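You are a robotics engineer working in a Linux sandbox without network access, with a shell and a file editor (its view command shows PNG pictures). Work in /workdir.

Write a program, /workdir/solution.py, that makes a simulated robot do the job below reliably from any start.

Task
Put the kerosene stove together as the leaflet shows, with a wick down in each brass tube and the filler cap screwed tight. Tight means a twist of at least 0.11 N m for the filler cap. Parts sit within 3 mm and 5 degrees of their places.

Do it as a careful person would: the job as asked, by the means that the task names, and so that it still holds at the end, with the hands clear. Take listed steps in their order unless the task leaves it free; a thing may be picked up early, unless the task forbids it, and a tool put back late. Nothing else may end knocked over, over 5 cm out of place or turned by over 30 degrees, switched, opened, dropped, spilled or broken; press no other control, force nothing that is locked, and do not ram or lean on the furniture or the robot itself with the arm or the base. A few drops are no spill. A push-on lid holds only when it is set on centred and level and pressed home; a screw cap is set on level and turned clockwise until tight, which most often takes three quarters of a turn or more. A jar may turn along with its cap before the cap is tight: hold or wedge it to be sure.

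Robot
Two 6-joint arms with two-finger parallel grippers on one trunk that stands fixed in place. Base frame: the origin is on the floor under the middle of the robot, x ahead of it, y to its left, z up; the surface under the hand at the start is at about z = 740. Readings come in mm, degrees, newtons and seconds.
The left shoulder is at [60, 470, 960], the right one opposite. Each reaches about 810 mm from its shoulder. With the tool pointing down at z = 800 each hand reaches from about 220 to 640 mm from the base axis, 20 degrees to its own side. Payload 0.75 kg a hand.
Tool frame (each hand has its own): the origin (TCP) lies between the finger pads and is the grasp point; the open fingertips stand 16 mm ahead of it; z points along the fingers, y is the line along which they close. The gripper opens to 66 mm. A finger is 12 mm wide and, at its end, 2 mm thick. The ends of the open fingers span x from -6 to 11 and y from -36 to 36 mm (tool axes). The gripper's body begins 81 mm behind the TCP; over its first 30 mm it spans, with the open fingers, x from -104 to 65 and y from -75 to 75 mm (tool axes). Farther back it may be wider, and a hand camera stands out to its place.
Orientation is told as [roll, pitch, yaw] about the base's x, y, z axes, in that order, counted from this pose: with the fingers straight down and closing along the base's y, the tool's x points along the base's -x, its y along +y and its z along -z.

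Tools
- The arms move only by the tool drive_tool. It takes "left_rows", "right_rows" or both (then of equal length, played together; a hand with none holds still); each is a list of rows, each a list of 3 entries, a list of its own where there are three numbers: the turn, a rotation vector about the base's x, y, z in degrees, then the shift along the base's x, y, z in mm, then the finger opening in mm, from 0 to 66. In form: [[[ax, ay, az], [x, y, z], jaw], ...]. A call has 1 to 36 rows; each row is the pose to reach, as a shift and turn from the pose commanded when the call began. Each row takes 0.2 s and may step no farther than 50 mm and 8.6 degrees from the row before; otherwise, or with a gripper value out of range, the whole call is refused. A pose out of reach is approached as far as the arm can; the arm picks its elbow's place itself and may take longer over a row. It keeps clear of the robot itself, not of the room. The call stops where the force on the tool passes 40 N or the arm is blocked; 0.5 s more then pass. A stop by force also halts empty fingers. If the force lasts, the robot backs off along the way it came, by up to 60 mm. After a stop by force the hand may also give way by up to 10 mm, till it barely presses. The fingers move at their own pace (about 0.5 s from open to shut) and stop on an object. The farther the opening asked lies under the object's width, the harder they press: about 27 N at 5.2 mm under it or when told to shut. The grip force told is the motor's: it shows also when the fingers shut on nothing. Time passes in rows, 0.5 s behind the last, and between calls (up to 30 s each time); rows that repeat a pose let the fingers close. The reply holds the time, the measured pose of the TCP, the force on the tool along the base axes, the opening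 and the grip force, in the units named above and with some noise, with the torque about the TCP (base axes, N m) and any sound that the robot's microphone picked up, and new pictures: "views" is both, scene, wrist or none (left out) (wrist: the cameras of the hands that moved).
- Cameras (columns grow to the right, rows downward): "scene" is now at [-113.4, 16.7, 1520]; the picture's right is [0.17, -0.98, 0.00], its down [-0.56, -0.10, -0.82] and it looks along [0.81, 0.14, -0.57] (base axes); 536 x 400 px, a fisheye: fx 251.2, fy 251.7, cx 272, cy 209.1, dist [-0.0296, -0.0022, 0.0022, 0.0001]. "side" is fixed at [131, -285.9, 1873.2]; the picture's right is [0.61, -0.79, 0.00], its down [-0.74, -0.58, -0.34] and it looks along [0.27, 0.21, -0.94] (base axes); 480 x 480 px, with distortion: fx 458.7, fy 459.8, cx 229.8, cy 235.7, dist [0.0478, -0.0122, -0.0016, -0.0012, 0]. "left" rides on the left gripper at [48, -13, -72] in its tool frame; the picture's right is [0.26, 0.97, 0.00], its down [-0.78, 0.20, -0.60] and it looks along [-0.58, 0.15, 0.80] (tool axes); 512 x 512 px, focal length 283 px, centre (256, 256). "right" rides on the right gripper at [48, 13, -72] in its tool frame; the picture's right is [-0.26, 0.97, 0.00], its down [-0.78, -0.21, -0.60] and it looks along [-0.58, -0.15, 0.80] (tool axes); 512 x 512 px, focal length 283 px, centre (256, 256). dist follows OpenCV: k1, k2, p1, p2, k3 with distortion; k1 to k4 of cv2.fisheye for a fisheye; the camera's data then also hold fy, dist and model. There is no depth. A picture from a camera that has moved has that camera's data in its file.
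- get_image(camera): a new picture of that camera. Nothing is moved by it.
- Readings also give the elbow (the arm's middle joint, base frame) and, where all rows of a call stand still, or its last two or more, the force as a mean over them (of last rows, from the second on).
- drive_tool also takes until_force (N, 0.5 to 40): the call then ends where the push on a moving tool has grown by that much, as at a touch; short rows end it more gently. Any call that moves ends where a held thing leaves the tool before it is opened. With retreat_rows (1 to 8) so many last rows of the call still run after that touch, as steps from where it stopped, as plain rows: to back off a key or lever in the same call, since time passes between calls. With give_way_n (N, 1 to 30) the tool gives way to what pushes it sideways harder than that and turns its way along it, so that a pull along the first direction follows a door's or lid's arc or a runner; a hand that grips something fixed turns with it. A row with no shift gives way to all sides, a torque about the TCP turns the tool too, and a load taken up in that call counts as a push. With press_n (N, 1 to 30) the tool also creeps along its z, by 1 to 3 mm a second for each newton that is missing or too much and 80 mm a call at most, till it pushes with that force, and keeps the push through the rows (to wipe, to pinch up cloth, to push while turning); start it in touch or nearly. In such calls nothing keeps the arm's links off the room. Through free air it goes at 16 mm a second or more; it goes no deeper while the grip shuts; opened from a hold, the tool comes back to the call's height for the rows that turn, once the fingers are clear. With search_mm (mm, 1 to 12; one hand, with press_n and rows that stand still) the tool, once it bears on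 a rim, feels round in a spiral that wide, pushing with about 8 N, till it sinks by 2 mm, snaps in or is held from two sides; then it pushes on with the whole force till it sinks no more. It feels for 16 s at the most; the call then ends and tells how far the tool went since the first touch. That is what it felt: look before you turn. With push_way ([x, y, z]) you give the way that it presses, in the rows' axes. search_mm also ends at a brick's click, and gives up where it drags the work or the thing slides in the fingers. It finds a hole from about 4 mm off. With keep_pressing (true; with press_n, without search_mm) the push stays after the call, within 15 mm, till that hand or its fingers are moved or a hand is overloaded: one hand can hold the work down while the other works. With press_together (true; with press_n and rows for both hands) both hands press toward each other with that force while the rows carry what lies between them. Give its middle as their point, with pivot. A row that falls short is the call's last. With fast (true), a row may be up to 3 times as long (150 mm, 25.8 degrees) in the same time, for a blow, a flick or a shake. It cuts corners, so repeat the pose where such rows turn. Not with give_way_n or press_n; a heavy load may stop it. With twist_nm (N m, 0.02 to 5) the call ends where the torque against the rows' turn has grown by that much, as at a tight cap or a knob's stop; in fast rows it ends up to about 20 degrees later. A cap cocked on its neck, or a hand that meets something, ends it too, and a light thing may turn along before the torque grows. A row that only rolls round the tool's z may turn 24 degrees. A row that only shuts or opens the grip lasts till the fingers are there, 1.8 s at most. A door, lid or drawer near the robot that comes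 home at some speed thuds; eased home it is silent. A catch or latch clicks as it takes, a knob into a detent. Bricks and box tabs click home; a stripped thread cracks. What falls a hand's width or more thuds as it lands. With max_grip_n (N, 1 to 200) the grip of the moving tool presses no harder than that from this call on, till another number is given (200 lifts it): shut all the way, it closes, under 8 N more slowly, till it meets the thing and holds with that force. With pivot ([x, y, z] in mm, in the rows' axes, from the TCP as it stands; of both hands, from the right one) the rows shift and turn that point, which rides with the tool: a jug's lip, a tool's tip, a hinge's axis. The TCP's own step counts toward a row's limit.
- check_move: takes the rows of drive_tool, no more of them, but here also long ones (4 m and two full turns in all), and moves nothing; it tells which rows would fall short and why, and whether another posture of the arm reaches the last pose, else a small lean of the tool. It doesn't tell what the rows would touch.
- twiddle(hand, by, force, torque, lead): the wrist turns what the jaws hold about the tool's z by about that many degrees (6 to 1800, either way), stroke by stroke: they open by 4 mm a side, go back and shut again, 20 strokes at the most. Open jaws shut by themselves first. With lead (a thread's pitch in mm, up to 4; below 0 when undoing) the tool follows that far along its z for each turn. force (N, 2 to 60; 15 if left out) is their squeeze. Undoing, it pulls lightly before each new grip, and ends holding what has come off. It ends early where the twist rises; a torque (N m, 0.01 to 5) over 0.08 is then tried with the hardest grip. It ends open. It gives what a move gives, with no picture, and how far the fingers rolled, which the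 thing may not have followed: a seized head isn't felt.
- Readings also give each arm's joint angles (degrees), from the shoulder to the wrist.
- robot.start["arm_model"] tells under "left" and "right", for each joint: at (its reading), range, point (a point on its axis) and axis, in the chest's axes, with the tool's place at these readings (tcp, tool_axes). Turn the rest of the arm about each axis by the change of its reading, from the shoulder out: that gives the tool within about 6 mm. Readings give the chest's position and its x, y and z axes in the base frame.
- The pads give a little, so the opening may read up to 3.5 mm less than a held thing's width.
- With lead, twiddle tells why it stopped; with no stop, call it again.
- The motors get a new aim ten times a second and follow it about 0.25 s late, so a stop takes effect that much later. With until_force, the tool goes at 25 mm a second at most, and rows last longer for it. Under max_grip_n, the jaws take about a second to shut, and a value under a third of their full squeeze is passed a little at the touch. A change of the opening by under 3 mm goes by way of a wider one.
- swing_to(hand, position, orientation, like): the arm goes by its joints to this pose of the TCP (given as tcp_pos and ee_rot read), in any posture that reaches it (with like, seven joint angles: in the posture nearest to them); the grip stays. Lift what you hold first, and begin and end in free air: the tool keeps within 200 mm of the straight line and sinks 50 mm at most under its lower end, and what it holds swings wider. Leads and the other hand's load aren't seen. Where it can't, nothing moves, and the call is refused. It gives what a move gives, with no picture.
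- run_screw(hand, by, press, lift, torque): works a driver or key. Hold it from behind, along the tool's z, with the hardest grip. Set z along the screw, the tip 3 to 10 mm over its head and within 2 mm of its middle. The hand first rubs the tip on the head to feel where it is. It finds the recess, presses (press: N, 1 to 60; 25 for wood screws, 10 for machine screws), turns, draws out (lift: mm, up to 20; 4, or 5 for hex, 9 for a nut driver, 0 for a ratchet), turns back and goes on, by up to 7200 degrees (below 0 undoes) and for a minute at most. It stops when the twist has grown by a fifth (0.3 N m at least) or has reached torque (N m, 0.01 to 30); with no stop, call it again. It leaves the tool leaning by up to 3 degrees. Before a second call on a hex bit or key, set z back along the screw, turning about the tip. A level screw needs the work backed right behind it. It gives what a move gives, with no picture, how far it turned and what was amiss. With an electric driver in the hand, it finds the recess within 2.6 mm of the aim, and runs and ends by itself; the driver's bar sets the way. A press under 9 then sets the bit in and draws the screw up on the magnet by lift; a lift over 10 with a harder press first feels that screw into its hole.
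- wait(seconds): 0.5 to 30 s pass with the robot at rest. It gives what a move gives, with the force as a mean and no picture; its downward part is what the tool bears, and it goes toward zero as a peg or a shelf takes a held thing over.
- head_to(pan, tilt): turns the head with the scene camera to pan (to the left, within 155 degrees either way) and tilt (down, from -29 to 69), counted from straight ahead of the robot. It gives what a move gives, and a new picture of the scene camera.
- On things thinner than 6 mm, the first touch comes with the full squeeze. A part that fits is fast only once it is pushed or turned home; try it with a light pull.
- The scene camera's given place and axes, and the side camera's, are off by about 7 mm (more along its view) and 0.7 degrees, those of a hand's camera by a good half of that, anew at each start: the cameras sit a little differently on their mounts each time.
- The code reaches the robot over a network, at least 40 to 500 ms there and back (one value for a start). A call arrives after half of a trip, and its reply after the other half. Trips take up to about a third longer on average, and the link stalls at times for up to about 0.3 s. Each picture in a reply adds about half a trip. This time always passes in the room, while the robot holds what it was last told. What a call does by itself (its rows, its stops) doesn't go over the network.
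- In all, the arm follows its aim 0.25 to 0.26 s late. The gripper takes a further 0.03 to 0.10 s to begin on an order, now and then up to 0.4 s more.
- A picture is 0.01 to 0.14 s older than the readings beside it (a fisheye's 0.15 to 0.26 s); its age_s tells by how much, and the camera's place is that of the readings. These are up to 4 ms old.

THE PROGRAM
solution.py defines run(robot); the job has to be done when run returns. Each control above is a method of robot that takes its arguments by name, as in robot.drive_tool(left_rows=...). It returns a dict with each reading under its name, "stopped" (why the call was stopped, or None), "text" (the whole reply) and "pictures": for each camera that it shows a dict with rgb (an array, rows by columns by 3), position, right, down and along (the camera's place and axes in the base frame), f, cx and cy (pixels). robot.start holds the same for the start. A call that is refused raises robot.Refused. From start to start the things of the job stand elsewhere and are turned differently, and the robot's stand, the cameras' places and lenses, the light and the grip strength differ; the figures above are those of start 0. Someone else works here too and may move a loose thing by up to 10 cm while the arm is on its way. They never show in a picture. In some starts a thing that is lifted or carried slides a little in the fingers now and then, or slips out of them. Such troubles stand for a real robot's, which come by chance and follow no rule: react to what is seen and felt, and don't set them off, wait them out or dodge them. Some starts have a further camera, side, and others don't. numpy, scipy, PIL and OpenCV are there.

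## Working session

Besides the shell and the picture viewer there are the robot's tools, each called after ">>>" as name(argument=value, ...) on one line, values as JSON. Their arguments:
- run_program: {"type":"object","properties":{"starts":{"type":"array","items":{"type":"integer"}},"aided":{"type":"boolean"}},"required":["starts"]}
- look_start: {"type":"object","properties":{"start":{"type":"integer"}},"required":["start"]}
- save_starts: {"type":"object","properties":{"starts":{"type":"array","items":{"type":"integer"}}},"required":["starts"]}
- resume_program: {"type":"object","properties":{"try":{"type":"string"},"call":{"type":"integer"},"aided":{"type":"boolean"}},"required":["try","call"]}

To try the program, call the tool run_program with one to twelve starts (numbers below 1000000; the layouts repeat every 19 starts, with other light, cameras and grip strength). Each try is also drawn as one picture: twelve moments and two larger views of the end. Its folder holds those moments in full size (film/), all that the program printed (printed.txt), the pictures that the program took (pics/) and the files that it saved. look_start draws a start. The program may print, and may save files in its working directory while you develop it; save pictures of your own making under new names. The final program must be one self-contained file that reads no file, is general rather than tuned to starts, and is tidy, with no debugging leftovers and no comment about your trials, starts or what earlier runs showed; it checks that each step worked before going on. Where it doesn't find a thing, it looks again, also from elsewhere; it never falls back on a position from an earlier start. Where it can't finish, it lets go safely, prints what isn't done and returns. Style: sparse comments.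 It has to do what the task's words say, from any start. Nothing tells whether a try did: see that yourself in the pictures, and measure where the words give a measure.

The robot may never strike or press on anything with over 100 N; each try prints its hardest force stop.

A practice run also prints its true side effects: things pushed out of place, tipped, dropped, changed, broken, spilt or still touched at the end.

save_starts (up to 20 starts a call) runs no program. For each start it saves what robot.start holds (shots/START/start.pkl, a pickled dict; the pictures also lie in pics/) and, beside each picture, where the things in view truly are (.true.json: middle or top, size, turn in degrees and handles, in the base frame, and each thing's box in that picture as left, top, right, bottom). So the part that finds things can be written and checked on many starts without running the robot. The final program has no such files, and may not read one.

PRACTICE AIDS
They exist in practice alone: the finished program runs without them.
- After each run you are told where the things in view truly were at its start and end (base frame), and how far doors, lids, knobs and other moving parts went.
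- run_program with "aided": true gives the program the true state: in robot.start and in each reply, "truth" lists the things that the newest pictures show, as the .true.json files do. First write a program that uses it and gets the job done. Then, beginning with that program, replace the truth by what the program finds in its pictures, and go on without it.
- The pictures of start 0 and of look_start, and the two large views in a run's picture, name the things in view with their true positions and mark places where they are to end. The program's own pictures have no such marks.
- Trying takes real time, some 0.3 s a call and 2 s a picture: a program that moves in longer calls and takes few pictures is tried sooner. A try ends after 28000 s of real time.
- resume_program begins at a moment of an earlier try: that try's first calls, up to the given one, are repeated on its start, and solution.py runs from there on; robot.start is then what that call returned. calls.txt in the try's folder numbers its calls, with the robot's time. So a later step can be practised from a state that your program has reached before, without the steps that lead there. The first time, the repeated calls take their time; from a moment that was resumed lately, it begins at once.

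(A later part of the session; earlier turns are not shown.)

```bash
cd /workdir; cat src/b_edges.py src/c_shapes.py
```

```text
# ---------------------------------------------------------------- edge models

# How the inside of an edge differs from its outside, as weights on log red, green and blue.
ANY, COOL, DARK, PALE, BRASS = range(5)
CONTRAST = np.array([(0, 0, 0), (-1, 0, 1), (-0.6, -0.2, 0.2), (-0.1, 0.3, 0.7), (-0.7, 1.7, -1)], np.float32)
UNSIGNED = np.array([(0.3, 0.4, 0.2), (0.6, 0, -0.6), (-0.3, 0.6, -0.3)], np.float32)


def edges(points, tangents, kind, radius=0.0, facing=(0, 0, 0)):
    """Rows of place, tangent, facing, radius and kind. Seen from outside, the inside is on the left."""
    rows = np.zeros((len(points), 11))
    rows[:, :3], rows[:, 3:6], rows[:, 6:9], rows[:, 9], rows[:, 10] = points, tangents, facing, radius, kind
    return rows


def ring(centre, r, z, count, kind=ANY, side=0, bead=0.0, hole=False):
    """A level circle; side 1 keeps the near part and -1 the far part."""
    out = np.array([polar(1, a) for a in (np.arange(count) + 0.5) * 360 / count])
    tangents = np.cross((0, 0, -1 if hole else 1), out)
    return edges(out * r + (centre[0], centre[1], z), tangents, kind, bead, side * out)


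def wall(centre, r, low, high, count, kind=ANY):
    """Both outlines of an upright cylinder."""
    points = np.linspace((centre[0], centre[1], low), (centre[0], centre[1], high), count)
    return np.vstack([edges(points, (0, 0, way), kind, r) for way in (1, -1)])


def line(start, end, count, kind=ANY, facing=(0, 0, 0)):
    start, end = np.array(start, float), np.array(end, float)
    steps = (np.arange(count)[:, None] + 0.5) / count
    return edges(start + steps * (end - start), unit(end - start), kind, 0, facing)


def solid(centre, r, low, high, hollow=False):
    return (centre[0], centre[1], r, low, high, hollow)


def hidden(points, eye, solids):
    """Which points lie behind one of the upright cylinders."""
    if not len(solids):
        return np.zeros(len(points), bool)
    x, y, r, low, high, hollow = np.array(solids, float).T
    ray = eye - points
    dx, dy = points[:, :1] - x, points[:, 1:2] - y
    a = ray[:, :1] ** 2 + ray[:, 1:2] ** 2 + 1e-9
    b = dx * ray[:, :1] + dy * ray[:, 1:2]
    square = b * b - a * (dx * dx + dy * dy - (r - 0.4) ** 2)
    root = np.sqrt(np.maximum(square, 0))
    enter, leave = (-b - root) / a, (-b + root) / a
    ends = (np.array([low + 0.4, high - 0.4])[:, None] - points[:, 2:]) / (ray[:, 2:] + 1e-9)
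    first, last = np.maximum(ends.min(0), 0.005), np.minimum(ends.max(0), 1)
    walls = ((enter > first) & (enter < last)) | ((leave > first) & (leave < last))
    filled = np.maximum(enter, first) < np.minimum(leave, last)
    return ((square > 0) & np.where(hollow > 0, walls, filled)).any(1)


class Shape:
    def __init__(self, rows, solids=()):
        self.rows, self.solids = np.vstack(rows), list(solids)

    def outline(self, eye):
        """The rows with round parts moved out to their outline, and which of them face the eye."""
        rows = self.rows.copy()
        points, tangents, radius = rows[:, :3], rows[:, 3:6], rows[:, 9:10]
        sight = eye - points
        across = sight - tangents * (sight * tangents).sum(1, keepdims=True)
        sine = radius / (norm(across, axis=1, keepdims=True) + 1e-9)
        across = unit(across)
        points += radius * (sine * across + np.sqrt(np.maximum(1 - sine ** 2, 0)) * np.cross(tangents, across))
        shown = ((sight * rows[:, 6:9]).sum(1) >= 0) & (sine[:, 0] < 0.9)
        return rows, shown & ~hidden(points, eye, self.solids)


# ---------------------------------------------------------------- pictures

class Picture:
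    def __init__(self, data):
        left, _, right = np.linalg.svd(np.array([data["right"], data["down"], data["along"]], float).T)
        self.camera = pose(left @ right, data["position"])
        self.focal = np.array([data["f"], data.get("fy", data["f"])], np.float32)
        self.centre = np.array([data["cx"], data["cy"]], np.float32) - 0.5
        self.fisheye = np.array(data["dist"], np.float32) if "fish" in str(data.get("model")) else None
        self.log = np.log(np.asarray(data["rgb"], np.float32)[..., :3] + 10)
        self.free = np.pad(np.ones(np.subtract(self.log.shape[:2], 8), np.uint8), 4)
        self.slopes = {}

    def project(self, points):
        flat, depth = points[..., :2], points[..., 2:]
        if self.fisheye is None:
            return np.where(depth > 5, flat / np.maximum(depth, 5), 99) * self.focal + self.centre
        off_axis = np.hypot(flat[..., :1], flat[..., 1:]) + 1e-6
        angle = np.arctan2(off_axis, depth)
        bend = 1 + sum(k * angle ** (2 * i + 2) for i, k in enumerate(self.fisheye))
        return flat / off_axis * angle * bend * self.focal + self.centre

    def trace(self, frame, rows):
        """Pixels of edge points, and the unit normals toward their inside."""
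        pixels = self.project(apply(frame, rows[:, :3]))
        along = unit(self.project(apply(frame, rows[:, :3] + 0.1 * rows[:, 3:6])) - pixels)
        return pixels, np.c_[along[:, 1], -along[:, 0]]

    @staticmethod
    def sample(image, pixels):
        pixels = np.clip(pixels, -9, 9999).astype(np.float32)
        return cv2.remap(image, pixels, None, cv2.INTER_LINEAR)

    def open_at(self, pixels):
        return self.sample(self.free, pixels[None])[0] > 0

    def strength(self, pixels, normals, kinds, blur, signed):
        """How well the picture shows each edge, for several sets of pixels at once."""
        if blur not in self.slopes:
            smooth = cv2.GaussianBlur(self.log, (0, 0), blur)
            self.slopes[blur] = [cv2.Sobel(smooth, -1, x, 1 - x, scale=math.hypot(blur, 1) / 8) for x in (1, 0)]
        dx, dy = (self.sample(slope, pixels) for slope in self.slopes[blur])
        nx, ny = normals.T.astype(np.float32)[..., None]
        across, along = dx * nx + dy * ny, dx * ny - dy * nx
        plain, stray = (np.sqrt(cv2.transform(cv2.transform(g, UNSIGNED) ** 2, np.ones((1, 3))))
                        .reshape(pixels.shape[:2]) for g in (across, along))
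        if signed:
            coloured = np.einsum("mnc,nc->mn", across, CONTRAST[kinds])
            plain = np.where(kinds == ANY, plain, np.maximum(coloured, 0.15 * plain))
        return plain - 0.5 * stray


def saturate(strength):
    strength = np.maximum(strength, 0) ** 2
    return strength / (strength + 0.05 ** 2)


class Fit:
    """One guess at the pose of a shape in a camera's frame, drawn onto the picture's edges."""

    def __init__(self, picture, shape, frame, spread, signed, screens=()):
        self.picture, self.shape, self.signed, self.screens = picture, shape, signed, screens
        self.prior, self.frame, self.spread = frame, frame, spread
        self.score, self.count, self.support = 0.0, 0, 0.0
        self.information, self.pull = np.zeros((6, 6)), np.zeros(6)

    def visible(self):
        rows, shown = self.shape.outline(inv(self.frame)[:3, 3])
        points = apply(self.frame, rows[:, :3])
        shown &= self.picture.open_at(self.picture.project(points))
        for back, solids in self.screens:
            shown &= ~hidden(apply(back, points), back[:3, 3], solids)
        return rows[shown]

    def flow(self, rows):
        """Pixel motion of each point for each of the six small moves of the shape."""
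        here = self.picture.project(apply(self.frame, rows[:, :3]))
        return np.stack([self.picture.project(apply(self.frame @ to_pose(move), rows[:, :3])) - here
                         for move in 0.01 * np.eye(6)], -1) / 0.01

    def scan(self, step, reach=2.7, keep=4, budget=6000):
        """Scores a grid of poses within the spread; returns (score, pose) of the best peaks."""
        rows = self.visible()
        if len(rows) < 8:
            return []
        rows = rows[np.linspace(0, len(rows) - 1, min(len(rows), 160)).astype(int)]
        normals = self.picture.trace(self.frame, rows)[1]
        values, vectors = np.linalg.eigh(self.spread)
        root = vectors * np.sqrt(np.maximum(values, 0))
        motion = np.einsum("nij,ni->nj", self.flow(rows), normals) @ root
        _, sizes, ways = np.linalg.svd(motion / math.sqrt(len(rows) / 2), full_matrices=False)
        while np.prod(2 * np.round(reach * sizes / step) + 1) > budget:
            step *= 1.1
        ticks = [np.arange(-n, n + 1) * step / (s + 1e-9) for s, n in zip(sizes, np.round(reach * sizes / step))]
        grid = np.stack(np.meshgrid(*ticks), -1).reshape(-1, 6)
        moves = grid @ ways @ root.T
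        rots = (self.frame[:3, :3] @ Rotation.from_rotvec(moves[:, :3], degrees=True).as_matrix()).astype(np.float32)
        places = apply(self.frame, moves[:, 3:]).astype(np.float32)
        points = rows[:, :3].astype(np.float32) @ rots.transpose(0, 2, 1) + places[:, None]
        pixels = self.picture.project(points)
        found = self.picture.strength(pixels, normals, rows[:, 10].astype(int), max(1, round(step / 2)), self.signed)
        free = self.picture.sample(self.picture.free, pixels)
        scores = (saturate(found) * free).sum(1) / np.maximum(free.sum(1), 0.7 * len(rows))
        peaks = []
        while len(peaks) < keep and scores.max() > 0:
            best = scores.argmax()
            peaks.append((scores[best], self.frame @ to_pose(moves[best])))
            scores[norm((grid - grid[best]) * sizes, axis=1) < 2.5 * step] = 0
        return peaks

    def refine(self, ranges=(5, 3, 3, 2, 2)):
        stiffness = inv(self.spread + 1e-6 * np.eye(6))
        for span in ranges:
            rows = self.visible()
            if len(rows) < 8:
                self.score, self.count, self.support = 0.0, 0, 0.0
                return self
            pixels, normals = self.picture.trace(self.frame, rows)
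            offsets = np.arange(-span, span + 0.1, 0.5)
            found = self.picture.strength(pixels + offsets[:, None, None] * normals, normals,
                                          rows[:, 10].astype(int), 0.7 if span < 5 else 1, self.signed)
            peak = (found[1:-1] >= found[:-2]) & (found[1:-1] > found[2:])
            worth = peak * saturate(found[1:-1]) * np.exp(-(offsets[1:-1, None] / span) ** 2)
            best, each = worth.argmax(0) + 1, np.arange(len(rows))
            before, top, after = (found[best + i, each] for i in (-1, 0, 1))
            miss = offsets[best] + 0.25 * np.clip((before - after) / (before - 2 * top + after - 1e-9), -1, 1)
            trust = saturate(top) * peak.any(0)
            slope = np.einsum("nij,ni->nj", self.flow(rows), normals)
            away, move = to_vector(inv(self.prior) @ self.frame), np.zeros(6)
            for _ in range(3):
                weight = trust / (1 + ((miss - slope @ move) / (0.35 * span)) ** 2) ** 2
                self.information, self.pull = slope.T @ (slope * weight[:, None]), slope.T @ (weight * miss)
                move = np.linalg.solve(self.information + stiffness, self.pull - stiffness @ away)
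            self.pull = self.pull - self.information @ move
            self.frame = self.frame @ to_pose(move)
            self.support = float((trust * np.exp(-((miss - slope @ move) / 1.2) ** 2)).sum())
            self.count, self.score = len(rows), self.support / len(rows)
        return self

    def surprise(self):
        away = to_vector(inv(self.prior) @ self.frame)
        return float(away @ np.linalg.solve(self.spread + 1e-6 * np.eye(6), away))


def best_fit(guess, reach=2.7):
    fits = []
    for _, peak in guess.scan(2.5, reach):
        fits.append(copy.copy(guess))
        fits[-1].frame = peak
        fits[-1].refine((5, 3))
    return max(fits, key=lambda fit: fit.score - 0.004 * fit.surprise(), default=guess).refine((3, 2, 2))


# ---------------------------------------------------------------- the stove's parts

MIDDLE = (0, 0)
NECK = polar(91.2, 0)
POST_ANGLES = (60, 180, 300)
POSTS = [polar(91.2, a) for a in POST_ANGLES]
TUBES = [polar(33.7, 30 + 60 * i) for i in range(6)]
HOLES = [np.array([x, y, 0.0]) for x in (-36, 0, 36) for y in (-20, 20)]


def tank_shape():
    rows = [ring(MIDDLE, 113, 50.4, 60, COOL, -1), ring(MIDDLE, 113, 50.4, 40, ANY, 1), ring(MIDDLE, 106.9, 56.3, 50),
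            ring(MIDDLE, 112.2, 0, 70, COOL, 1), ring(MIDDLE, 66.4, 93.1, 50, ANY, -1),
            ring(MIDDLE, 66.4, 90, 50, ANY, 1), ring(MIDDLE, 56.3, 101.9, 40), ring(MIDDLE, 59.7, 99.9, 30, ANY, 1),
            ring(MIDDLE, 41.5, 101.9, 30), ring(MIDDLE, 44.8, 99.9, 24, ANY, 1), ring(MIDDLE, 19.9, 103, 24),
            ring(NECK, 7.7, 72.2, 14, BRASS, hole=True), ring(NECK, 10.9, 71.1, 20, BRASS, -1),
            wall(NECK, 10.9, 59, 69, 4, BRASS), ring(NECK, 10.9, 56.3, 16, BRASS, 1)]
    solids = [solid(MIDDLE, 110, 0, 50.4), solid(MIDDLE, 106.9, 0, 56.3), solid(MIDDLE, 66.4, 90, 93.1),
              solid(MIDDLE, 56.3, 93, 101.9, True), solid(MIDDLE, 41.5, 93, 101.9, True),
              solid(MIDDLE, 19.9, 93, 103), solid(NECK, 10.9, 56, 71.1)]
    for tube in TUBES:
        rows += [ring(tube, 7.45, 103.8, 10), ring(tube, 5.2, 102.8, 8)]
        solids.append(solid(tube, 7.45, 56, 103.8, True))
    for post in POSTS:
        rows += [wall(post, 7.24, 62, 186, 14, DARK), wall(post, 3.8, 193, 199, 3, DARK), ring(post, 7.24, 190, 8)]
        solids += [solid(post, 7.24, 56, 190), solid(post, 3.8, 190, 201)]
    return Shape(rows, solids)


def cap_shape(r=15, top=16, rim=14.2, bevel=1.0):
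    return Shape([ring(MIDDLE, r - bevel, top - bevel, 36, BRASS, -1, bevel), ring(MIDDLE, rim, top, 16, ANY, 1),
                  wall(MIDDLE, r, 3, top - 3, 4, BRASS), ring(MIDDLE, r, 0.5, 28, BRASS, 1)], [solid(MIDDLE, r, 0, top - 1)])


def wick_rows(centre, low, high, r=4.75):
    return [wall(centre, r, low, high - 3, 8, PALE), ring(centre, r - 2, high - 2, 10, PALE, -1, 2)]


def block_shape(filled=range(6), a=54, b=37, h=26, wr=4.75, wt=62):
    rows, corners = [], [(a, -b), (a, b), (-a, b), (-a, -b)]
    for start, end in zip(corners, corners[1:] + corners[:1]):
        out = (end[1] - start[1], start[0] - end[0], 0)
        rows += [line((*start, h), (*end, h), 9), line((*start, 0), (*end, 0), 5, ANY, out)]
    solids = []
    for i in filled:
        rows += wick_rows(HOLES[i], h + 4, wt, wr)
        solids.append(solid(HOLES[i], wr, h, wt - 1))
    return Shape(rows, solids)


def narrow_shape(r=23.7, disc=28, top=73, under=71, foot=24.5):
    return Shape([ring(MIDDLE, disc, top, 48, COOL, -1), ring(MIDDLE, disc, under, 40, ANY, 1),
                  wall(MIDDLE, r, 4, 68, 14, COOL), ring(MIDDLE, foot, 0, 40, COOL, 1)],
                 [solid(MIDDLE, r, 0, under), solid(MIDDLE, disc, under, top)])


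def tube_shape(r, outer, inner, top, foot, low, band=0):
    rows = [ring(MIDDLE, outer, top, 72, ANY, -1), ring(MIDDLE, inner, top, 72, ANY, 1),
            wall(MIDDLE, r, 6, top - 6, 16, COOL), ring(MIDDLE, foot, low, 72, COOL, 1),
            ring(MIDDLE, inner, low, 48, COOL, -1, hole=True)]
    if band:
        rows += [ring(MIDDLE, inner, top - band, 48, COOL, -1), ring(MIDDLE, outer, top - band, 48, COOL, 1, hole=True)]
    return Shape(rows, [solid(MIDDLE, inner + 0.2, 0, top - 1, True)])


def support_shape(outer=78.2, inner=67.3, h=4.7, eye=11.35, eh=7.8, hole=4.65, f0=42, f1=76.8, t=1.6, top=22):
    rows = [ring(MIDDLE, outer, h, 60, DARK, -1), ring(MIDDLE, outer, 0, 60, DARK, 1),
            ring(MIDDLE, inner, h, 60, DARK, 1, hole=True), ring(MIDDLE, inner, 0, 60, DARK, -1, hole=True)]
    solids = []
    for post in POSTS:
        rows += [ring(post, eye, eh, 18, DARK, -1), ring(post, eye, 0, 18, DARK, 1), ring(post, hole, eh, 8)]
        solids.append(solid(post, eye, 0, eh))
    for angle in range(30, 360, 60):
        a, b, c, d = apply(spin(angle), [(f0, -t, top), (f1, -t, top), (f1, t, top), (f0, t, top)])
        rows += [line(a, b, 5, DARK, polar(1, angle + 90)), line(c, d, 5, DARK, polar(1, angle - 90))]
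    return Shape(rows, solids)


def wide_shape(r=47.8, outer=48.7, inner=46.7, top=76, foot=48.5, low=0.5):
    return tube_shape(r, outer, inner, top, foot, low)


def shield_shape(r=62.9, outer=63.8, inner=61.7, top=92, foot=63, low=3, band=3):
    return tube_shape(r, outer, inner, top, foot, low, band)
```

```bash
cd /workdir; cat src/d_hand.py src/e_filter.py src/f_arm.py src/g_world.py
```

```text
# ---------------------------------------------------------------- the hand

def camera_mount(side):
    right = unit(np.array([-0.2556 * side, 0.9668, 0]))
    along = np.array([-0.5773, -0.1526 * side, 0.8021])
    along = unit(along - right * (along @ right))
    return pose(np.c_[right, np.cross(along, right), along], (48.4, 12.7 * side, -72.45))


def finger_shape(opening):
    rows = []
    for way in (1, -1):
        for start, end, count in (((16.4, 16.1, -19), (9.95, 3.3, 12), 18), ((8.5, 0, 13.7), (1.3, -0.2, 13.4), 8),
                                  ((-0.2, -0.1, 12), (-17, 4.55, -35), 18)):
            ends = [(x, way * (opening / 2 + y), z) for x, y, z in (start, end)]
            rows.append(line(*ends[::way], count, DARK))
    return Shape(rows)


# Cross sections of a finger: z, lowest and highest x, thickness.
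FINGER = np.array([(15, 0, 10, 2.5), (-28, -15, 18.5, 20), (-50, -23, 25, 42), (-80, -23, 25, 42)])


def finger_corners(section, opening, way):
    z, low, high, thick = section
    return [(x, way * (opening / 2 + y), z) for x in (low, high) for y in (0, thick)]


def cover_fingers(picture, tool_in_camera, opening):
    for way, k in itertools.product((1, -1), range(3)):
        corners = finger_corners(FINGER[k], opening, way) + finger_corners(FINGER[k + 1], opening, way)
        points = apply(tool_in_camera, corners)
        points[:, 2] = np.maximum(points[:, 2], 6)
        hull = cv2.convexHull(np.round(picture.project(points)).astype(np.int32))
        cv2.fillConvexPoly(picture.free, hull, 0)
        cv2.polylines(picture.free, [hull], True, 0, 7)


def hand_balls(side, opening):
    """Balls (x, y, z, r) that cover fingers, rail, body, camera housing and camera."""
    balls = []
    for way, z in itertools.product((1, -1), (15, 8, 0, -10, -20, -30, -42, -55, -68)):
        section = [np.interp(-z, -FINGER[:, 0], column) for column in FINGER.T]
        section[3] = min(section[3], 28)
        balls += [(*corner, 0.5) for corner in finger_corners(section, opening, way)]
        balls.append(((section[1] + section[2]) / 2, way * (opening / 2 + section[3]), z, 0.5))
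    balls += [(x, y, z, 4) for x in (-17, 0, 17) for y in np.linspace(-71, 71, 11) for z in (-82, -106)]
    balls += [(x, y, z, 6) for x in range(-98, -20, 18) for y in (-17, 17) for z in (-90, -125)]
    balls += [(0, 0, z, 38) for z in (-125, -155, -185, -210)]
    balls += [(56, 15 * side, -82, 15), (40, 10 * side, -100, 16)]
    return np.array(balls, float)


def gap(balls, solids):
    """Least distance between balls and upright cylinders."""
    x, y, r, low, high, hollow = np.asarray(solids, float).T
    out = np.hypot(balls[:, :1] - x, balls[:, 1:2] - y) - r
    out = np.where(hollow > 0, np.abs(out), out)
    up = np.maximum(low - balls[:, 2:3], balls[:, 2:3] - high)
    distance = np.hypot(np.maximum(out, 0), np.maximum(up, 0)) + np.minimum(np.maximum(out, up), 0)
    return float((distance - balls[:, 3:]).min())


# ---------------------------------------------------------------- what is known

TABLE = 740.0


class Filter:
    """Kalman filter whose users each claim a slice of the state."""

    def __init__(self):
        self.x, self.cov = np.zeros(0), np.zeros((0, 0))

    def claim(self, sigmas):
        part = slice(len(self.x), len(self.x) + len(sigmas))
        self.x, self.cov = np.pad(self.x, (0, len(sigmas))), np.pad(self.cov, (0, len(sigmas)))
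        self.fade(part, 0, sigmas)
        return part

    def fade(self, part, kept, sigmas):
        self.x[part] *= kept
        self.cov[part] *= kept
        self.cov[:, part] *= kept
        self.loosen(part, np.multiply(sigmas, math.sqrt(1 - kept ** 2)))

    def loosen(self, part, sigmas):
        self.cov[part, part] += np.diag(np.square(sigmas))

    def linearize(self, predict, parts, x):
        frame = predict(x)
        back, slope = inv(frame), np.zeros((6, len(x)))
        for i in itertools.chain(*(range(part.start, part.stop) for part in parts)):
            nudged = x.copy()
            nudged[i] += 1e-3
            step = back @ predict(nudged)
            slope[:, i] = np.r_[np.degrees([step[2, 1], step[0, 2], step[1, 0]]), step[:3, 3]] / 1e-3
        return frame, slope

    def expect(self, predict, parts):
        frame, slope = self.linearize(predict, parts, self.x)
        return frame, slope @ self.cov @ slope.T

    def update(self, predict, parts, fit):
        soften = inv(np.eye(6) + fit.information @ np.diag([0.1, 0.1, 0.1, 0.15, 0.15, 0.15]) ** 2)
        information, pull, x = soften @ fit.information, soften @ fit.pull, self.x
        for _ in range(3):
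            frame, slope = self.linearize(predict, parts, x)
            gain = self.cov @ slope.T @ inv(np.eye(6) + information @ slope @ self.cov @ slope.T)
            x = self.x + gain @ (pull - information @ (to_vector(inv(fit.frame) @ frame) + slope @ (self.x - x)))
        cov = self.cov - gain @ information @ slope @ self.cov
        self.x, self.cov = x, (cov + cov.T) / 2


# ---------------------------------------------------------------- an arm

class Arm:
    """Moves in true poses: it allows for the calibration error, the sag and the joints' friction."""
    WANDER = (0.25, 0.25, 0.25, 0.8, 0.8, 0.8)

    def __init__(self, robot, name, belief):
        self.robot, self.name, self.belief = robot, name, belief
        self.side = 1 if name == "right" else -1
        signs = np.array([self.side, 1, 1, self.side, 1, self.side])
        angles = np.delete(robot.start[name + "_joint angles"], 2) * signs
        self.shoulder = np.round((robot.start[name + "_tcp_pos"] - chain(np.zeros(3), angles)[0][:3, 3]) / 5) * 5
        self.errors = belief.claim([2] * 6 + [0, 0.15, 0.2, 1, 1, 0] + [0.3, 0.3, 0.3, 2, 2, 2])
        self.mount = belief.claim([0.35, 0.35, 0.35, 2.5, 2.5, 4.2])
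        self.wander = belief.claim(self.WANDER)
        self.parts = [self.errors, self.mount, self.wander]
        self.q, self.jaw, self.held = angles, 66.0, None
        self.band = np.r_[np.zeros(6), 0.3, 0.85, 0.5, 0.15, 0.2, 0.2]
        self.band_cov = np.diag([0.5] * 6 + [0.1, 0.15, 0.1, 0.05, 0.05, 0.05]) ** 2
        self.read(robot.start)
        self.aim = self.command(self.q, 0)

    def read(self, reply):
        rot = Rotation.from_euler("xyz", reply[self.name + "_ee_rot"], degrees=True).as_matrix() @ DOWN
        self.read_pose(pose(rot, reply[self.name + "_tcp_pos"]))
        self.opening, self.grip = reply[self.name + "_opening"], reply[self.name + "_grip_force"]

    def read_pose(self, tool):
        q = solve(self.shoulder, tool)
        self.belief.fade(self.wander, math.exp(-norm((q - self.q) * (1, 1, 1, 0.5, 0.5, 0.5)) / 50), self.WANDER)
        self.q = q

    def tool(self, q=None, x=None):
        q, x = self.q if q is None else q, self.belief.x if x is None else x
        offsets, bending, base = x[self.errors].reshape(3, 6)
        reach = chain(np.zeros(3), q + offsets + bending * (gravity_load(q) - (0, 6.5, 3.8, 0, 0, 0)))[0]
        return shift(*self.shoulder) @ to_pose(base) @ reach @ to_pose(x[self.wander])

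    def camera(self, x=None):
        """The camera in the tool's frame."""
        return camera_mount(self.side) @ to_pose((self.belief.x if x is None else x)[self.mount])

    def joints(self, tool, rounds=3):
        """The readings at which the hand truly stands at this pose."""
        q = solve(self.shoulder, tool)
        for _ in range(rounds):
            q = solve(self.shoulder, chain(self.shoulder, q)[0] @ inv(self.tool(q)) @ tool)
        return q

    def command(self, q, way):
        sag = gravity_load(q) * (0, 0.13, 0.16, 0.3, 0.3, 0)
        return chain(self.shoulder, q - sag + self.band[:6] + way * self.band[6:])[0]

    def send(self, aims, **options):
        reply = None
        for first in range(0, len(aims), 36):
            batch = aims[first:first + 36]
            rows = [[Rotation.from_matrix(aim[:3, :3] @ self.aim[:3, :3].T).as_rotvec(degrees=True).tolist(),
                     (aim[:3, 3] - self.aim[:3, 3]).tolist(), float(self.jaw)] for aim in batch]
            reply = self.robot.drive_tool(**{self.name + "_rows": rows}, **options)
            self.read(reply)
            self.aim = batch[-1]
            if reply["stopped"]:
                self.aim = self.command(self.q, 0)
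                self.band_cov[:6, :6] += np.eye(6)
                return reply["stopped"]
        return None

    def follow(self, path, pace=30.0, touching=False, **options):
        """Runs through joint poses, pushing each joint past its friction and relaxing it at the end."""
        steps, last = [], self.q
        for q in path:
            move = to_vector(inv(chain(self.shoulder, last)[0]) @ chain(self.shoulder, q)[0])
            size = max(norm(move[3:]), 6 * norm(move[:3]), 6 * np.abs(q - last).max())
            steps += list(np.linspace(last, q, int(size / pace) + 2)[1:])
            last = q
        before = steps[-2] if len(steps) > 1 else self.q
        steps[-1:] = [before + 0.6 * (last - before), before + 0.9 * (last - before), last]
        aims, way, previous, start = [], np.zeros(6), self.q, self.q
        for q in steps:
            moving = np.abs(q - previous) > 0.025
            way, previous = np.where(moving, np.sign(q - previous), way), np.where(moving, q, previous)
            aims.append(self.command(q, way))
        aims += [aims[-1], self.command(last, 0.75 * way)]
        stopped = self.send(self.limit(aims), **options)
        if not stopped and not touching:
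            self.learn(way, last - self.q, norm(last - start))
        return stopped

    def limit(self, aims):
        """Splits steps that are too long for one row."""
        result, last = [], self.aim
        for aim in aims:
            move = to_vector(inv(last) @ aim)
            pieces = int(max(norm(move[:3]) / 8, norm(move[3:]) / 46)) + 1
            result += [last @ to_pose(move * i / pieces) for i in range(1, pieces)] + [aim]
            last = aim
        return result

    def learn(self, way, short, travel):
        """Updates the middle and the width of each joint's dead band from what a move fell short by."""
        self.band_cov += np.diag([0.015 ** 2 + (0.004 * travel) ** 2] * 6 + [0.002 ** 2 + (0.0002 * travel) ** 2] * 6)
        tool, places, axes = chain(self.shoulder, self.q)
        to_joints = inv(np.c_[axes, np.radians(np.cross(axes, tool[:3, 3] - places))].T)
        noise = to_joints @ np.diag([0.25] * 3 + [0.6] * 3) ** 2 @ to_joints.T
        moved = way != 0
        sense = np.c_[np.eye(6), np.diag(way)][moved]
        gain = self.band_cov @ sense.T @ inv(sense @ self.band_cov @ sense.T + noise[moved][:, moved])
        self.band += gain @ np.clip(short[moved], -2, 2)
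        self.band_cov -= gain @ sense @ self.band_cov
        self.band[6:] = np.clip(self.band[6:], 0.05, 1.4)

    def straight(self, goal, start=None):
        start = self.tool() if start is None else start
        rotation = Rotation.from_matrix(goal[:3, :3] @ start[:3, :3].T).as_rotvec()
        move = goal[:3, 3] - start[:3, 3]
        pieces = int(max(norm(move) / 20, np.degrees(norm(rotation)) / 6)) + 1
        return [self.joints(pose(Rotation.from_rotvec(rotation * t).as_matrix() @ start[:3, :3],
                                 start[:3, 3] + move * t)) for t in np.arange(1, pieces + 1) / pieces]

    def settle(self, goal, within=0.5, tries=5):
        """Corrects until the readings put the hand at the goal."""
        for _ in range(tries):
            miss = to_vector(inv(goal) @ self.tool())
            if norm(miss[3:]) < within and norm(miss[:3]) < within:
                return True
            self.follow(self.straight(goal), 10)
        return False

    def set_jaw(self, opening, **options):
        self.jaw = opening
        self.send([self.aim] * 3, **options)


# ---------------------------------------------------------------- things and how they are seen

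class Thing:
    """A rigid thing whose pose is kept relative to its carrier: the table, a hand or the tank."""

    def __init__(self, name, shape, belief, period=0, body=None):
        self.name, self.shape, self.belief, self.period = name, shape, belief, period
        self.body = shape.solids if body is None else body
        self.state = belief.claim([0] * 6)
        self.carrier, self.offset, self.known = None, np.eye(4), False

    @property
    def parts(self):
        return [self.state] + (self.carrier.parts if self.carrier else [])

    def local(self, x=None):
        return self.offset @ to_pose((self.belief.x if x is None else x)[self.state])

    def pose(self, x=None):
        if self.carrier is None:
            return self.local(x)
        return (self.carrier.tool(x=x) if isinstance(self.carrier, Arm) else self.carrier.pose(x)) @ self.local(x)

    @property
    def place(self):
        return self.pose()[:3, 3]

    def put(self, carrier, offset, sigmas):
        self.carrier, self.offset, self.known = carrier, offset, True
        self.belief.fade(self.state, 0, sigmas)

    def stand(self, frame, doubt, turned=5):
        self.put(None, shift(frame[0, 3], frame[1, 3], TABLE) @ spin(bearing(frame[:3, 0])),
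                 (0.02, 0.02, turned if self.period else 0.02, doubt, doubt, 0.1))

    def doubt(self, distance, angle=0.0):
        self.offset = self.local()
        self.belief.x[self.state] = 0
        self.belief.loosen(self.state, (0, 0, angle if self.period else 0, distance, distance, 0))


class View:
    """A picture together with the uncertain pose of the camera that took it."""

    def __init__(self, data, arm=None, error=None):
        self.picture, self.arm, self.error = Picture(data), arm, error
        if arm:
            arm.read_pose(self.picture.camera @ inv(camera_mount(arm.side)))
            cover_fingers(self.picture, inv(arm.camera()), arm.opening)

    def camera(self, x):
        return self.arm.tool(x=x) @ self.arm.camera(x) if self.arm else self.picture.camera @ to_pose(x[self.error])

    def model(self, thing):
        """The thing's pose in the camera's frame as a function of the state, and the states that matter."""
        if self.arm and thing.carrier is self.arm:
            return lambda x: inv(self.arm.camera(x)) @ thing.local(x), [self.arm.mount, thing.state]
        own = self.arm.parts if self.arm else [self.error]
        return lambda x: inv(self.camera(x)) @ thing.pose(x), own + thing.parts


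class World:
    def __init__(self, robot):
        self.robot, self.belief = robot, Filter()
        self.arms = [Arm(robot, name, self.belief) for name in ("right", "left")]
        self.head_error = self.belief.claim([0.5, 0.5, 0.5, 4, 4, 7])
        self.tank = Thing("tank", tank_shape(), self.belief, 360)
        self.block = Thing("wick block", block_shape(), self.belief, 180)
        self.cap = Thing("filler cap", cap_shape(), self.belief)
        self.narrow = Thing("narrow sleeve", narrow_shape(), self.belief)
        self.wide = Thing("wide sleeve", wide_shape(), self.belief)
        self.shield = Thing("heat shield", shield_shape(), self.belief)
        self.support = Thing("pan support", support_shape(), self.belief, 120)
        self.things = [self.tank, self.shield, self.block, self.support, self.wide, self.narrow, self.cap]

    def screens(self, view, thing):
        back = view.camera(self.belief.x)
        return [(inv(other.pose()) @ back, other.shape.solids) for other in self.things
                if other.known and other is not thing]

    def match(self, view, thing):
        """The best fit of a thing near where it is expected."""
        frame, spread = self.belief.expect(*view.model(thing))
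        signed = thing.carrier is None or thing is self.tank
        return best_fit(Fit(view.picture, thing.shape, frame, spread, signed, self.screens(view, thing)))

    def sweep(self, view, thing, centre, extent, tile, step):
        """Likely poses of a thing on a stretch of the table, best first."""
        back, screens, peaks = inv(view.camera(self.belief.x)), self.screens(view, thing), []
        turns = np.arange(0, thing.period or 1, 10 if thing is not self.tank else 15)
        spread = np.diag([0, 0, 0, tile / 2, tile / 2, 0]) ** 2
        for x, y in itertools.product(*(np.arange(-(e // tile), e // tile + 1) * tile + c for c, e in zip(centre, extent))):
            frames = [back @ shift(x, y, TABLE) @ spin(angle) for angle in turns]
            for frame in frames:
                fit = Fit(view.picture, thing.shape, frame, spread, True, screens)
                peaks += fit.scan(step, reach=1.2, keep=1)
        peaks.sort(key=lambda peak: -peak[0])
        return [(score, inv(back) @ frame) for score, frame in peaks]

    def calibrate_mount(self, views):
        """Finds how the camera sits on the hand from the open fingers, which stay sharp in a mean picture."""
        arm, picture = views[0].arm, views[0].picture
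        picture.log, picture.slopes = np.mean([view.picture.log for view in views], 0), {}
        picture.free[4:-4, 4:-4] = 1
        model = (lambda x: inv(arm.camera(x)), [arm.mount])
        fit = best_fit(Fit(picture, finger_shape(arm.opening), *self.belief.expect(*model), True), reach=3.6)
        if fit.score > 0.45:
            self.belief.update(*model, fit)
        return fit
```

```bash
cd /workdir; cat dev/collect.py dev/lib.py dev/mk.py dev/lay.py; cat tmp/t3.py; python3 dev/lay.py
```

```text
import pickle
np.set_printoptions(precision=2,suppress=True,linewidth=170)
def run(robot):
    bel=Filter(); A={n:Arm(robot,n,bel) for n in('left','right')}; log=[]; mv=[]
    def go(a,T):
        q=a.joints(T); st=a.follow([q]); e=to_vector(inv(chain(a.shoulder,q)[0])@chain(a.shoulder,a.q)[0])
        if st: print('STOP',st)
        return q,e
    def shot(c,tag):
        o=robot.get_image(camera=c); log.append((tag,c,o['pictures'][c],A[c].opening if c in A else 0,o.get('truth'))); return o
    for a in A.values():
        p=a.tool()[:3,3]; go(a,pointing((p[0],p[1],1060),0,10)); go(a,pointing((330,-a.side*520,1080),0,10))
    o=robot.head_to(pan=0,tilt=48); log.append(('scene','scene',o['pictures']['scene'],0,o['truth']))
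    tr={t['name']:t for t in o['truth']+robot.start['truth']}
    rng=np.random.default_rng(int(tr['stove tank']['centre'][0]))
    def look(a,name,z,tilt,dyaw,tag,settle=False):
        if name not in tr: return
        c=np.array(tr[name]['centre'],float); az=bearing(c-a.shoulder); T=pointing((c[0],c[1],z),az+dyaw,tilt)
        for _ in range(60):
            if norm(T[:3,3]-HAND*T[:3,2]-a.shoulder)<585: break
            T[:3,3]-=polar(5,az)
        up=T.copy(); up[2,3]=max(z,1010)
        for _ in range(60):
            if norm(up[:3,3]-HAND*up[:3,2]-a.shoulder)<585: break
            up[:3,3]-=polar(5,az)
        a.follow([a.joints(up)]); q,e=go(a,T); es=[norm(e[3:])]
        if settle:
            for _ in range(4): q,e=go(a,T); es.append(norm(e[3:]))
            print(a.name,tag,np.array(es),a.band.T.ravel())
        shot(a.name,tag)
        if z<1010: a.follow([a.joints(up)])
    for a in A.values():
        for k,(z,tilt,dy) in enumerate(((1080,10,0),(1000,25,35),(1000,20,-35),(990,40,0))): look(a,'stove tank',z,tilt,dy,'tank')
        for name,tag,z in(('wick block','block',870),('filler cap','cap',890),('narrow pierced sleeve','narrow',900),('wide pierced sleeve','wide',910),('heat shield','shield',920),('pan support','support',890)):
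            if name in tr and (tr[name]['centre'][1]>0)==(a.side<0): look(a,name,z,rng.uniform(5,25),rng.uniform(-20,20),tag)
        go(a,pointing((330,-a.side*200,1080),0,0)); shot(a.name,'over'); go(a,pointing((330,-a.side*520,1080),0,10))
    pickle.dump(log,open('log.pkl','wb'))
import sys,os,glob,json,pickle,time
os.environ.setdefault('OMP_NUM_THREADS','1'); os.environ.setdefault('OPENBLAS_NUM_THREADS','1')
for _f in sorted(glob.glob('/workdir/src/[a-z]_*.py')): exec(compile(open(_f).read(),_f,'exec'))
np.set_printoptions(precision=2,suppress=True,linewidth=170)
def loadraw(path):
    d=json.load(open(path[:-4]+'.json')); d['rgb']=cv2.imread(path)[:,:,::-1].copy(); return d
def canvas(pic,s=2,g=.75):
    im=np.clip(np.exp(pic.log)-10,0,255)[:,:,::-1]
    return cv2.resize((255*(im/255)**g).astype(np.uint8),None,fx=s,fy=s,interpolation=cv2.INTER_CUBIC)
def drawfit(im,f,s=2,col=(0,0,255),r=14):
    rows=f.visible()
    if not len(rows): return im
    u,n=f.picture.trace(f.frame,rows)
    for a,b,k in zip(u,n,rows[:,10]):
        p=tuple(int(x) for x in ((a+.5)*s-.5)*16); cv2.circle(im,p,r,col,-1,cv2.LINE_AA,4)
    return im
def grid(ims,cols,out='/workdir/tmp/m.png'):
    H=max(i.shape[0] for i in ims);W=max(i.shape[1] for i in ims)
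    ims=[cv2.copyMakeBorder(i,0,H-i.shape[0],0,W-i.shape[1],0) for i in ims]
    while len(ims)%cols: ims.append(np.zeros_like(ims[0]))
    cv2.imwrite(out,np.vstack([np.hstack(ims[r:r+cols]) for r in range(0,len(ims),cols)]))
NAMES={'stove tank':'tank','wick block':'block','filler cap':'cap','narrow pierced sleeve':'narrow','wide pierced sleeve':'wide','heat shield':'shield','pan support':'support'}
def truepose(t):
    k=NAMES[t['name']]; c=np.array(t['centre'],float); T=shift(c[0],c[1],740)
    if k=='tank': return T@spin(t['yaw']-90)
    if k=='support': return T@spin(t['yaw']-90)@shift(12.5*SUPS,0,0)
    return T@spin(t['yaw'])
SUPS=1
class FakeRobot:
    def __init__(s,n): s.start=pickle.load(open(f'/workdir/shots/{n%38}/start.pkl','rb'))
# python3 dev/mk.py [extra files...]: solution.py = src/* + extras (dev wrappers)
import sys,glob
s=''.join(open(f).read() for f in sorted(glob.glob('/workdir/src/[a-z]_*.py')))
for f in sys.argv[1:]: s+='\n\n'+open(f).read()
open('/workdir/solution.py','w').write(s.rstrip()+'\n')
import json,glob,numpy as np
N={'stove tank':'tank','wick block':'block','filler cap':'cap','narrow pierced sleeve':'narrow','wide pierced sleeve':'wide','heat shield':'shield','pan support':'support'}
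def truth(s):
    d={}
    for f in glob.glob(f'/workdir/shots/{s}/pics/*.true.json'):
        j=json.load(open(f)); j=j if isinstance(j,list) else j.get('things',j)
        for t in j: d[t['name']]=t
    return d
if __name__=='__main__':
  for s in [i+k for i in range(19) for k in(0,19)]:
    d=truth(s); o=f'{s:2d} '
    for k,v in N.items():
        if k in d:
            c=d[k]['centre']; o+=f"{v[:3]}({c[0]:.0f},{c[1]:.0f}"+(f",{d[k]['yaw']:.0f}" if v in('tank','block') else '')+') '
    if 'stove tank' in d:
        c=d['stove tank']['centre']; o+=f"z{c[2]} dR {np.hypot(c[0]-60,c[1]+470):.0f} dL {np.hypot(c[0]-60,c[1]-470):.0f}"
    print(o)
  print(truth(0).keys())
exec(open('/workdir/dev/lib.py').read())
ims=[];ALL=[]
for run in sorted(glob.glob('/workdir/runs/011*'))+['/workdir/runs/008_start1']:
    L=pickle.load(open(f'{run}/log.pkl','rb')); W=World(FakeRobot(int(run.split('start')[1]))); A={a.name:a for a in W.arms}
    cur={}
    def settruth(tr):
        for t in tr:
            if t['name'] in NAMES:
                k=NAMES[t['name']]
                if k not in cur or norm(np.subtract(cur[k],t['centre']))>3: cur[k]=t['centre']; getattr(W,k).stand(truepose(t),.5 if k!='support' else 1,.5)
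    for c in A:
        f=W.calibrate_mount([View(p,A[c]) for tag,cc,p,op,tr in L if cc==c and tag=='tank'][:3]); print(run[-7:],c,'mount',round(f.score,2),W.belief.x[A[c].mount])
    o=''
    for tag,c,p,op,tr in L:
        settruth(tr)
        if c=='scene': continue
        v=View(p,A[c]); seen=[]
        for k in sorted(cur,key=lambda k:k!=tag):
            th=getattr(W,k); f=W.match(v,th)
            if f.count>30:
                o+='%s %.2f/%.0f, '%(k[:3].upper() if k==tag else k[:3],f.score,f.surprise())
                if f.score>.35 and f.surprise()<25: W.belief.update(*v.model(th),f); seen.append((k,th.pose(),cur[k],W.screens(v,th),f.frame,f.score))
        o+='| '; ALL.append((run,c,tag,p,v.picture.free,v.camera(W.belief.x),seen,A[c].camera()))
    print(o)
pickle.dump(ALL,open('/workdir/tmp/t3.pkl','wb'))
 0 tan(490,-139,-84) blo(303,130,-100) cap(338,27) nar(306,-282) wid(571,276) shi(520,105) sup(483,-401) z841.0 dR 543 dL 746
19 tan(490,-139,-84) blo(303,130,-100) cap(338,27) nar(306,-282) wid(571,276) shi(520,105) sup(483,-401) z841.0 dR 543 dL 746
 1 tan(487,-101,-180) blo(348,144,-106) cap(342,40) nar(311,-153) wid(521,338) shi(510,125) sup(487,-346) z841.0 dR 564 dL 713
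20 tan(487,-101,-180) blo(348,144,-106) cap(342,40) nar(311,-153) wid(521,338) shi(510,125) sup(487,-346) z841.0 dR 564 dL 713
 2 tan(498,-13,176) blo(327,239,-116) cap(302,366) nar(286,95) wid(378,500) shi(500,252) sup(446,-248) z841.0 dR 633 dL 652
21 tan(498,-13,176) blo(327,239,-116) cap(302,366) nar(286,95) wid(378,500) shi(500,252) sup(446,-248) z841.0 dR 633 dL 652
 3 tan(545,-99,-86) blo(359,102,-108) cap(368,235) nar(362,-192) wid(463,316) shi(583,144) sup(523,-413) z841.0 dR 611 dL 748
22 tan(545,-99,-86) blo(359,102,-108) cap(368,235) nar(362,-192) wid(463,316) shi(583,144) sup(523,-413) z841.0 dR 611 dL 748
 4 tan(524,-48,165) blo(369,180,-95) cap(323,-157) nar(361,-284) wid(554,428) shi(543,221) sup(534,-336) z841.0 dR 627 dL 695
23 tan(524,-48,165) blo(369,180,-95) cap(323,-157) nar(361,-284) wid(554,428) shi(543,221) sup(534,-336) z841.0 dR 627 dL 695
 5 tan(463,-77,-91) blo(324,186,-75) cap(303,83) nar(290,-87) wid(519,331) shi(553,129) sup(487,-348) z841.0 dR 563 dL 679
24 tan(463,-77,-91) blo(324,186,-75) cap(303,83) nar(290,-86) wid(519,331) shi(553,129) sup(487,-348) z841.0 dR 563 dL 679
 6 tan(516,-168,-63) blo(395,60,-92) cap(405,186) nar(333,-386) wid(381,308) shi(539,111) sup(645,-459) z841.0 dR 547 dL 784
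25 tan(516,-168,-63) blo(395,60,-92) cap(405,186) nar(333,-386) wid(381,308) shi(539,111) sup(645,-459) z841.0 dR 547 dL 784
 7 tan(542,-93,-84) blo(452,194,-117) cap(368,-210) nar(355,40) wid(635,262) shi(610,125) sup(540,-354) z841.0 dR 612 dL 741
26 tan(542,-93,-84) blo(452,194,-117) cap(368,-210) nar(355,40) wid(635,262) shi(610,125) sup(540,-354) z841.0 dR 612 dL 741
 8 tan(481,-24,-89) blo(337,191,-97) cap(272,-48) nar(286,-147) wid(532,337) shi(560,175) sup(485,-292) z841.0 dR 613 dL 649
27 tan(481,-24,-89) blo(337,191,-97) cap(272,-48) nar(286,-147) wid(532,337) shi(560,175) sup(485,-292) z841.0 dR 613 dL 649
 9 tan(501,-93,-178) blo(423,141,-92) cap(449,244) nar(317,1) wid(507,351) shi(576,160) sup(572,-382) z841.0 dR 580 dL 715
28 tan(501,-93,-178) blo(423,141,-92) cap(449,244) nar(317,1) wid(506,351) shi(576,161) sup(572,-382) z841.0 dR 580 dL 715
10 tan(525,-80,-90) blo(370,142,-89) cap(463,104) nar(323,-315) wid(404,299) shi(610,125) sup(488,-349) z841.0 dR 607 dL 720
29 tan(525,-80,-90) blo(370,142,-89) cap(463,104) nar(323,-315) wid(404,299) shi(610,125) sup(488,-349) z841.0 dR 607 dL 720
11 tan(497,29,-83) blo(307,274,-109) cap(293,57) nar(301,-115) wid(365,474) shi(502,270) sup(398,-280) z841.0 dR 663 dL 621
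30 tan(497,29,-83) blo(307,274,-109) cap(293,57) nar(301,-115) wid(365,474) shi(502,270) sup(398,-280) z841.0 dR 663 dL 621
12 tan(507,17,-87) blo(346,288,-89) cap(274,187) nar(330,-78) wid(522,455) shi(515,254) sup(431,-249) z841.0 dR 661 dL 636
31 tan(507,18,-87) blo(346,288,-89) cap(274,187) nar(330,-78) wid(522,456) shi(515,254) sup(431,-249) z841.0 dR 662 dL 636
13 tan(567,-18,-93) blo(455,228,-127) cap(369,-19) nar(370,-254) wid(469,380) shi(619,201) sup(610,-278) z841.0 dR 679 dL 704
32 tan(567,-18,-93) blo(455,228,-127) cap(369,-19) nar(370,-254) wid(469,380) shi(619,201) sup(610,-279) z841.0 dR 679 dL 704
14 tan(451,-37,-88) blo(337,174,-63) cap(284,67) nar(283,-12) wid(518,328) shi(499,187) sup(479,-300) z841.0 dR 583 dL 640
33 tan(451,-37,-88) blo(338,173,-63) cap(284,67) nar(283,-12) wid(518,328) shi(499,187) sup(479,-300) z841.0 dR 583 dL 640
15 tan(418,-77,-86) blo(325,139,-117) cap(305,-380) nar(404,-257) wid(448,253) shi(510,125) sup(502,-412) z841.0 dR 532 dL 654
34 tan(418,-77,-86) blo(325,139,-117) cap(305,-380) nar(404,-257) wid(448,253) shi(510,125) sup(502,-412) z841.0 dR 532 dL 654
16 tan(478,-130,89) blo(301,73,-91) cap(451,33) nar(310,-130) wid(448,253) shi(658,183) sup(479,-390) z841.0 dR 539 dL 731
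35 tan(478,-130,89) blo(301,73,-91) cap(451,33) nar(310,-130) wid(448,253) shi(658,183) sup(479,-390) z841.0 dR 539 dL 731
17 tan(497,-62,91) blo(330,162,-101) cap(298,-41) nar(303,-228) wid(545,384) shi(529,165) sup(479,-331) z841.0 dR 598 dL 688
36 tan(497,-62,91) blo(330,162,-101) cap(298,-41) nar(303,-228) wid(545,384) shi(529,165) sup(479,-331) z841.0 dR 598 dL 688
18 tan(576,-24,-89) blo(504,195,-94) cap(422,-128) nar(407,57) wid(547,348) shi(634,175) sup(534,-330) z841.0 dR 682 dL 714
37 tan(576,-24,-89) blo(504,195,-94) cap(422,-128) nar(407,57) wid(547,348) shi(634,175) sup(534,-330) z841.0 dR 682 dL 714
dict_keys(['stove tank', 'stove wick', 'narrow pierced sleeve', 'wide pierced sleeve', 'heat shield', 'pan support', 'filler cap', 'wick block', 'tube cap', 'steaming tube'])
```

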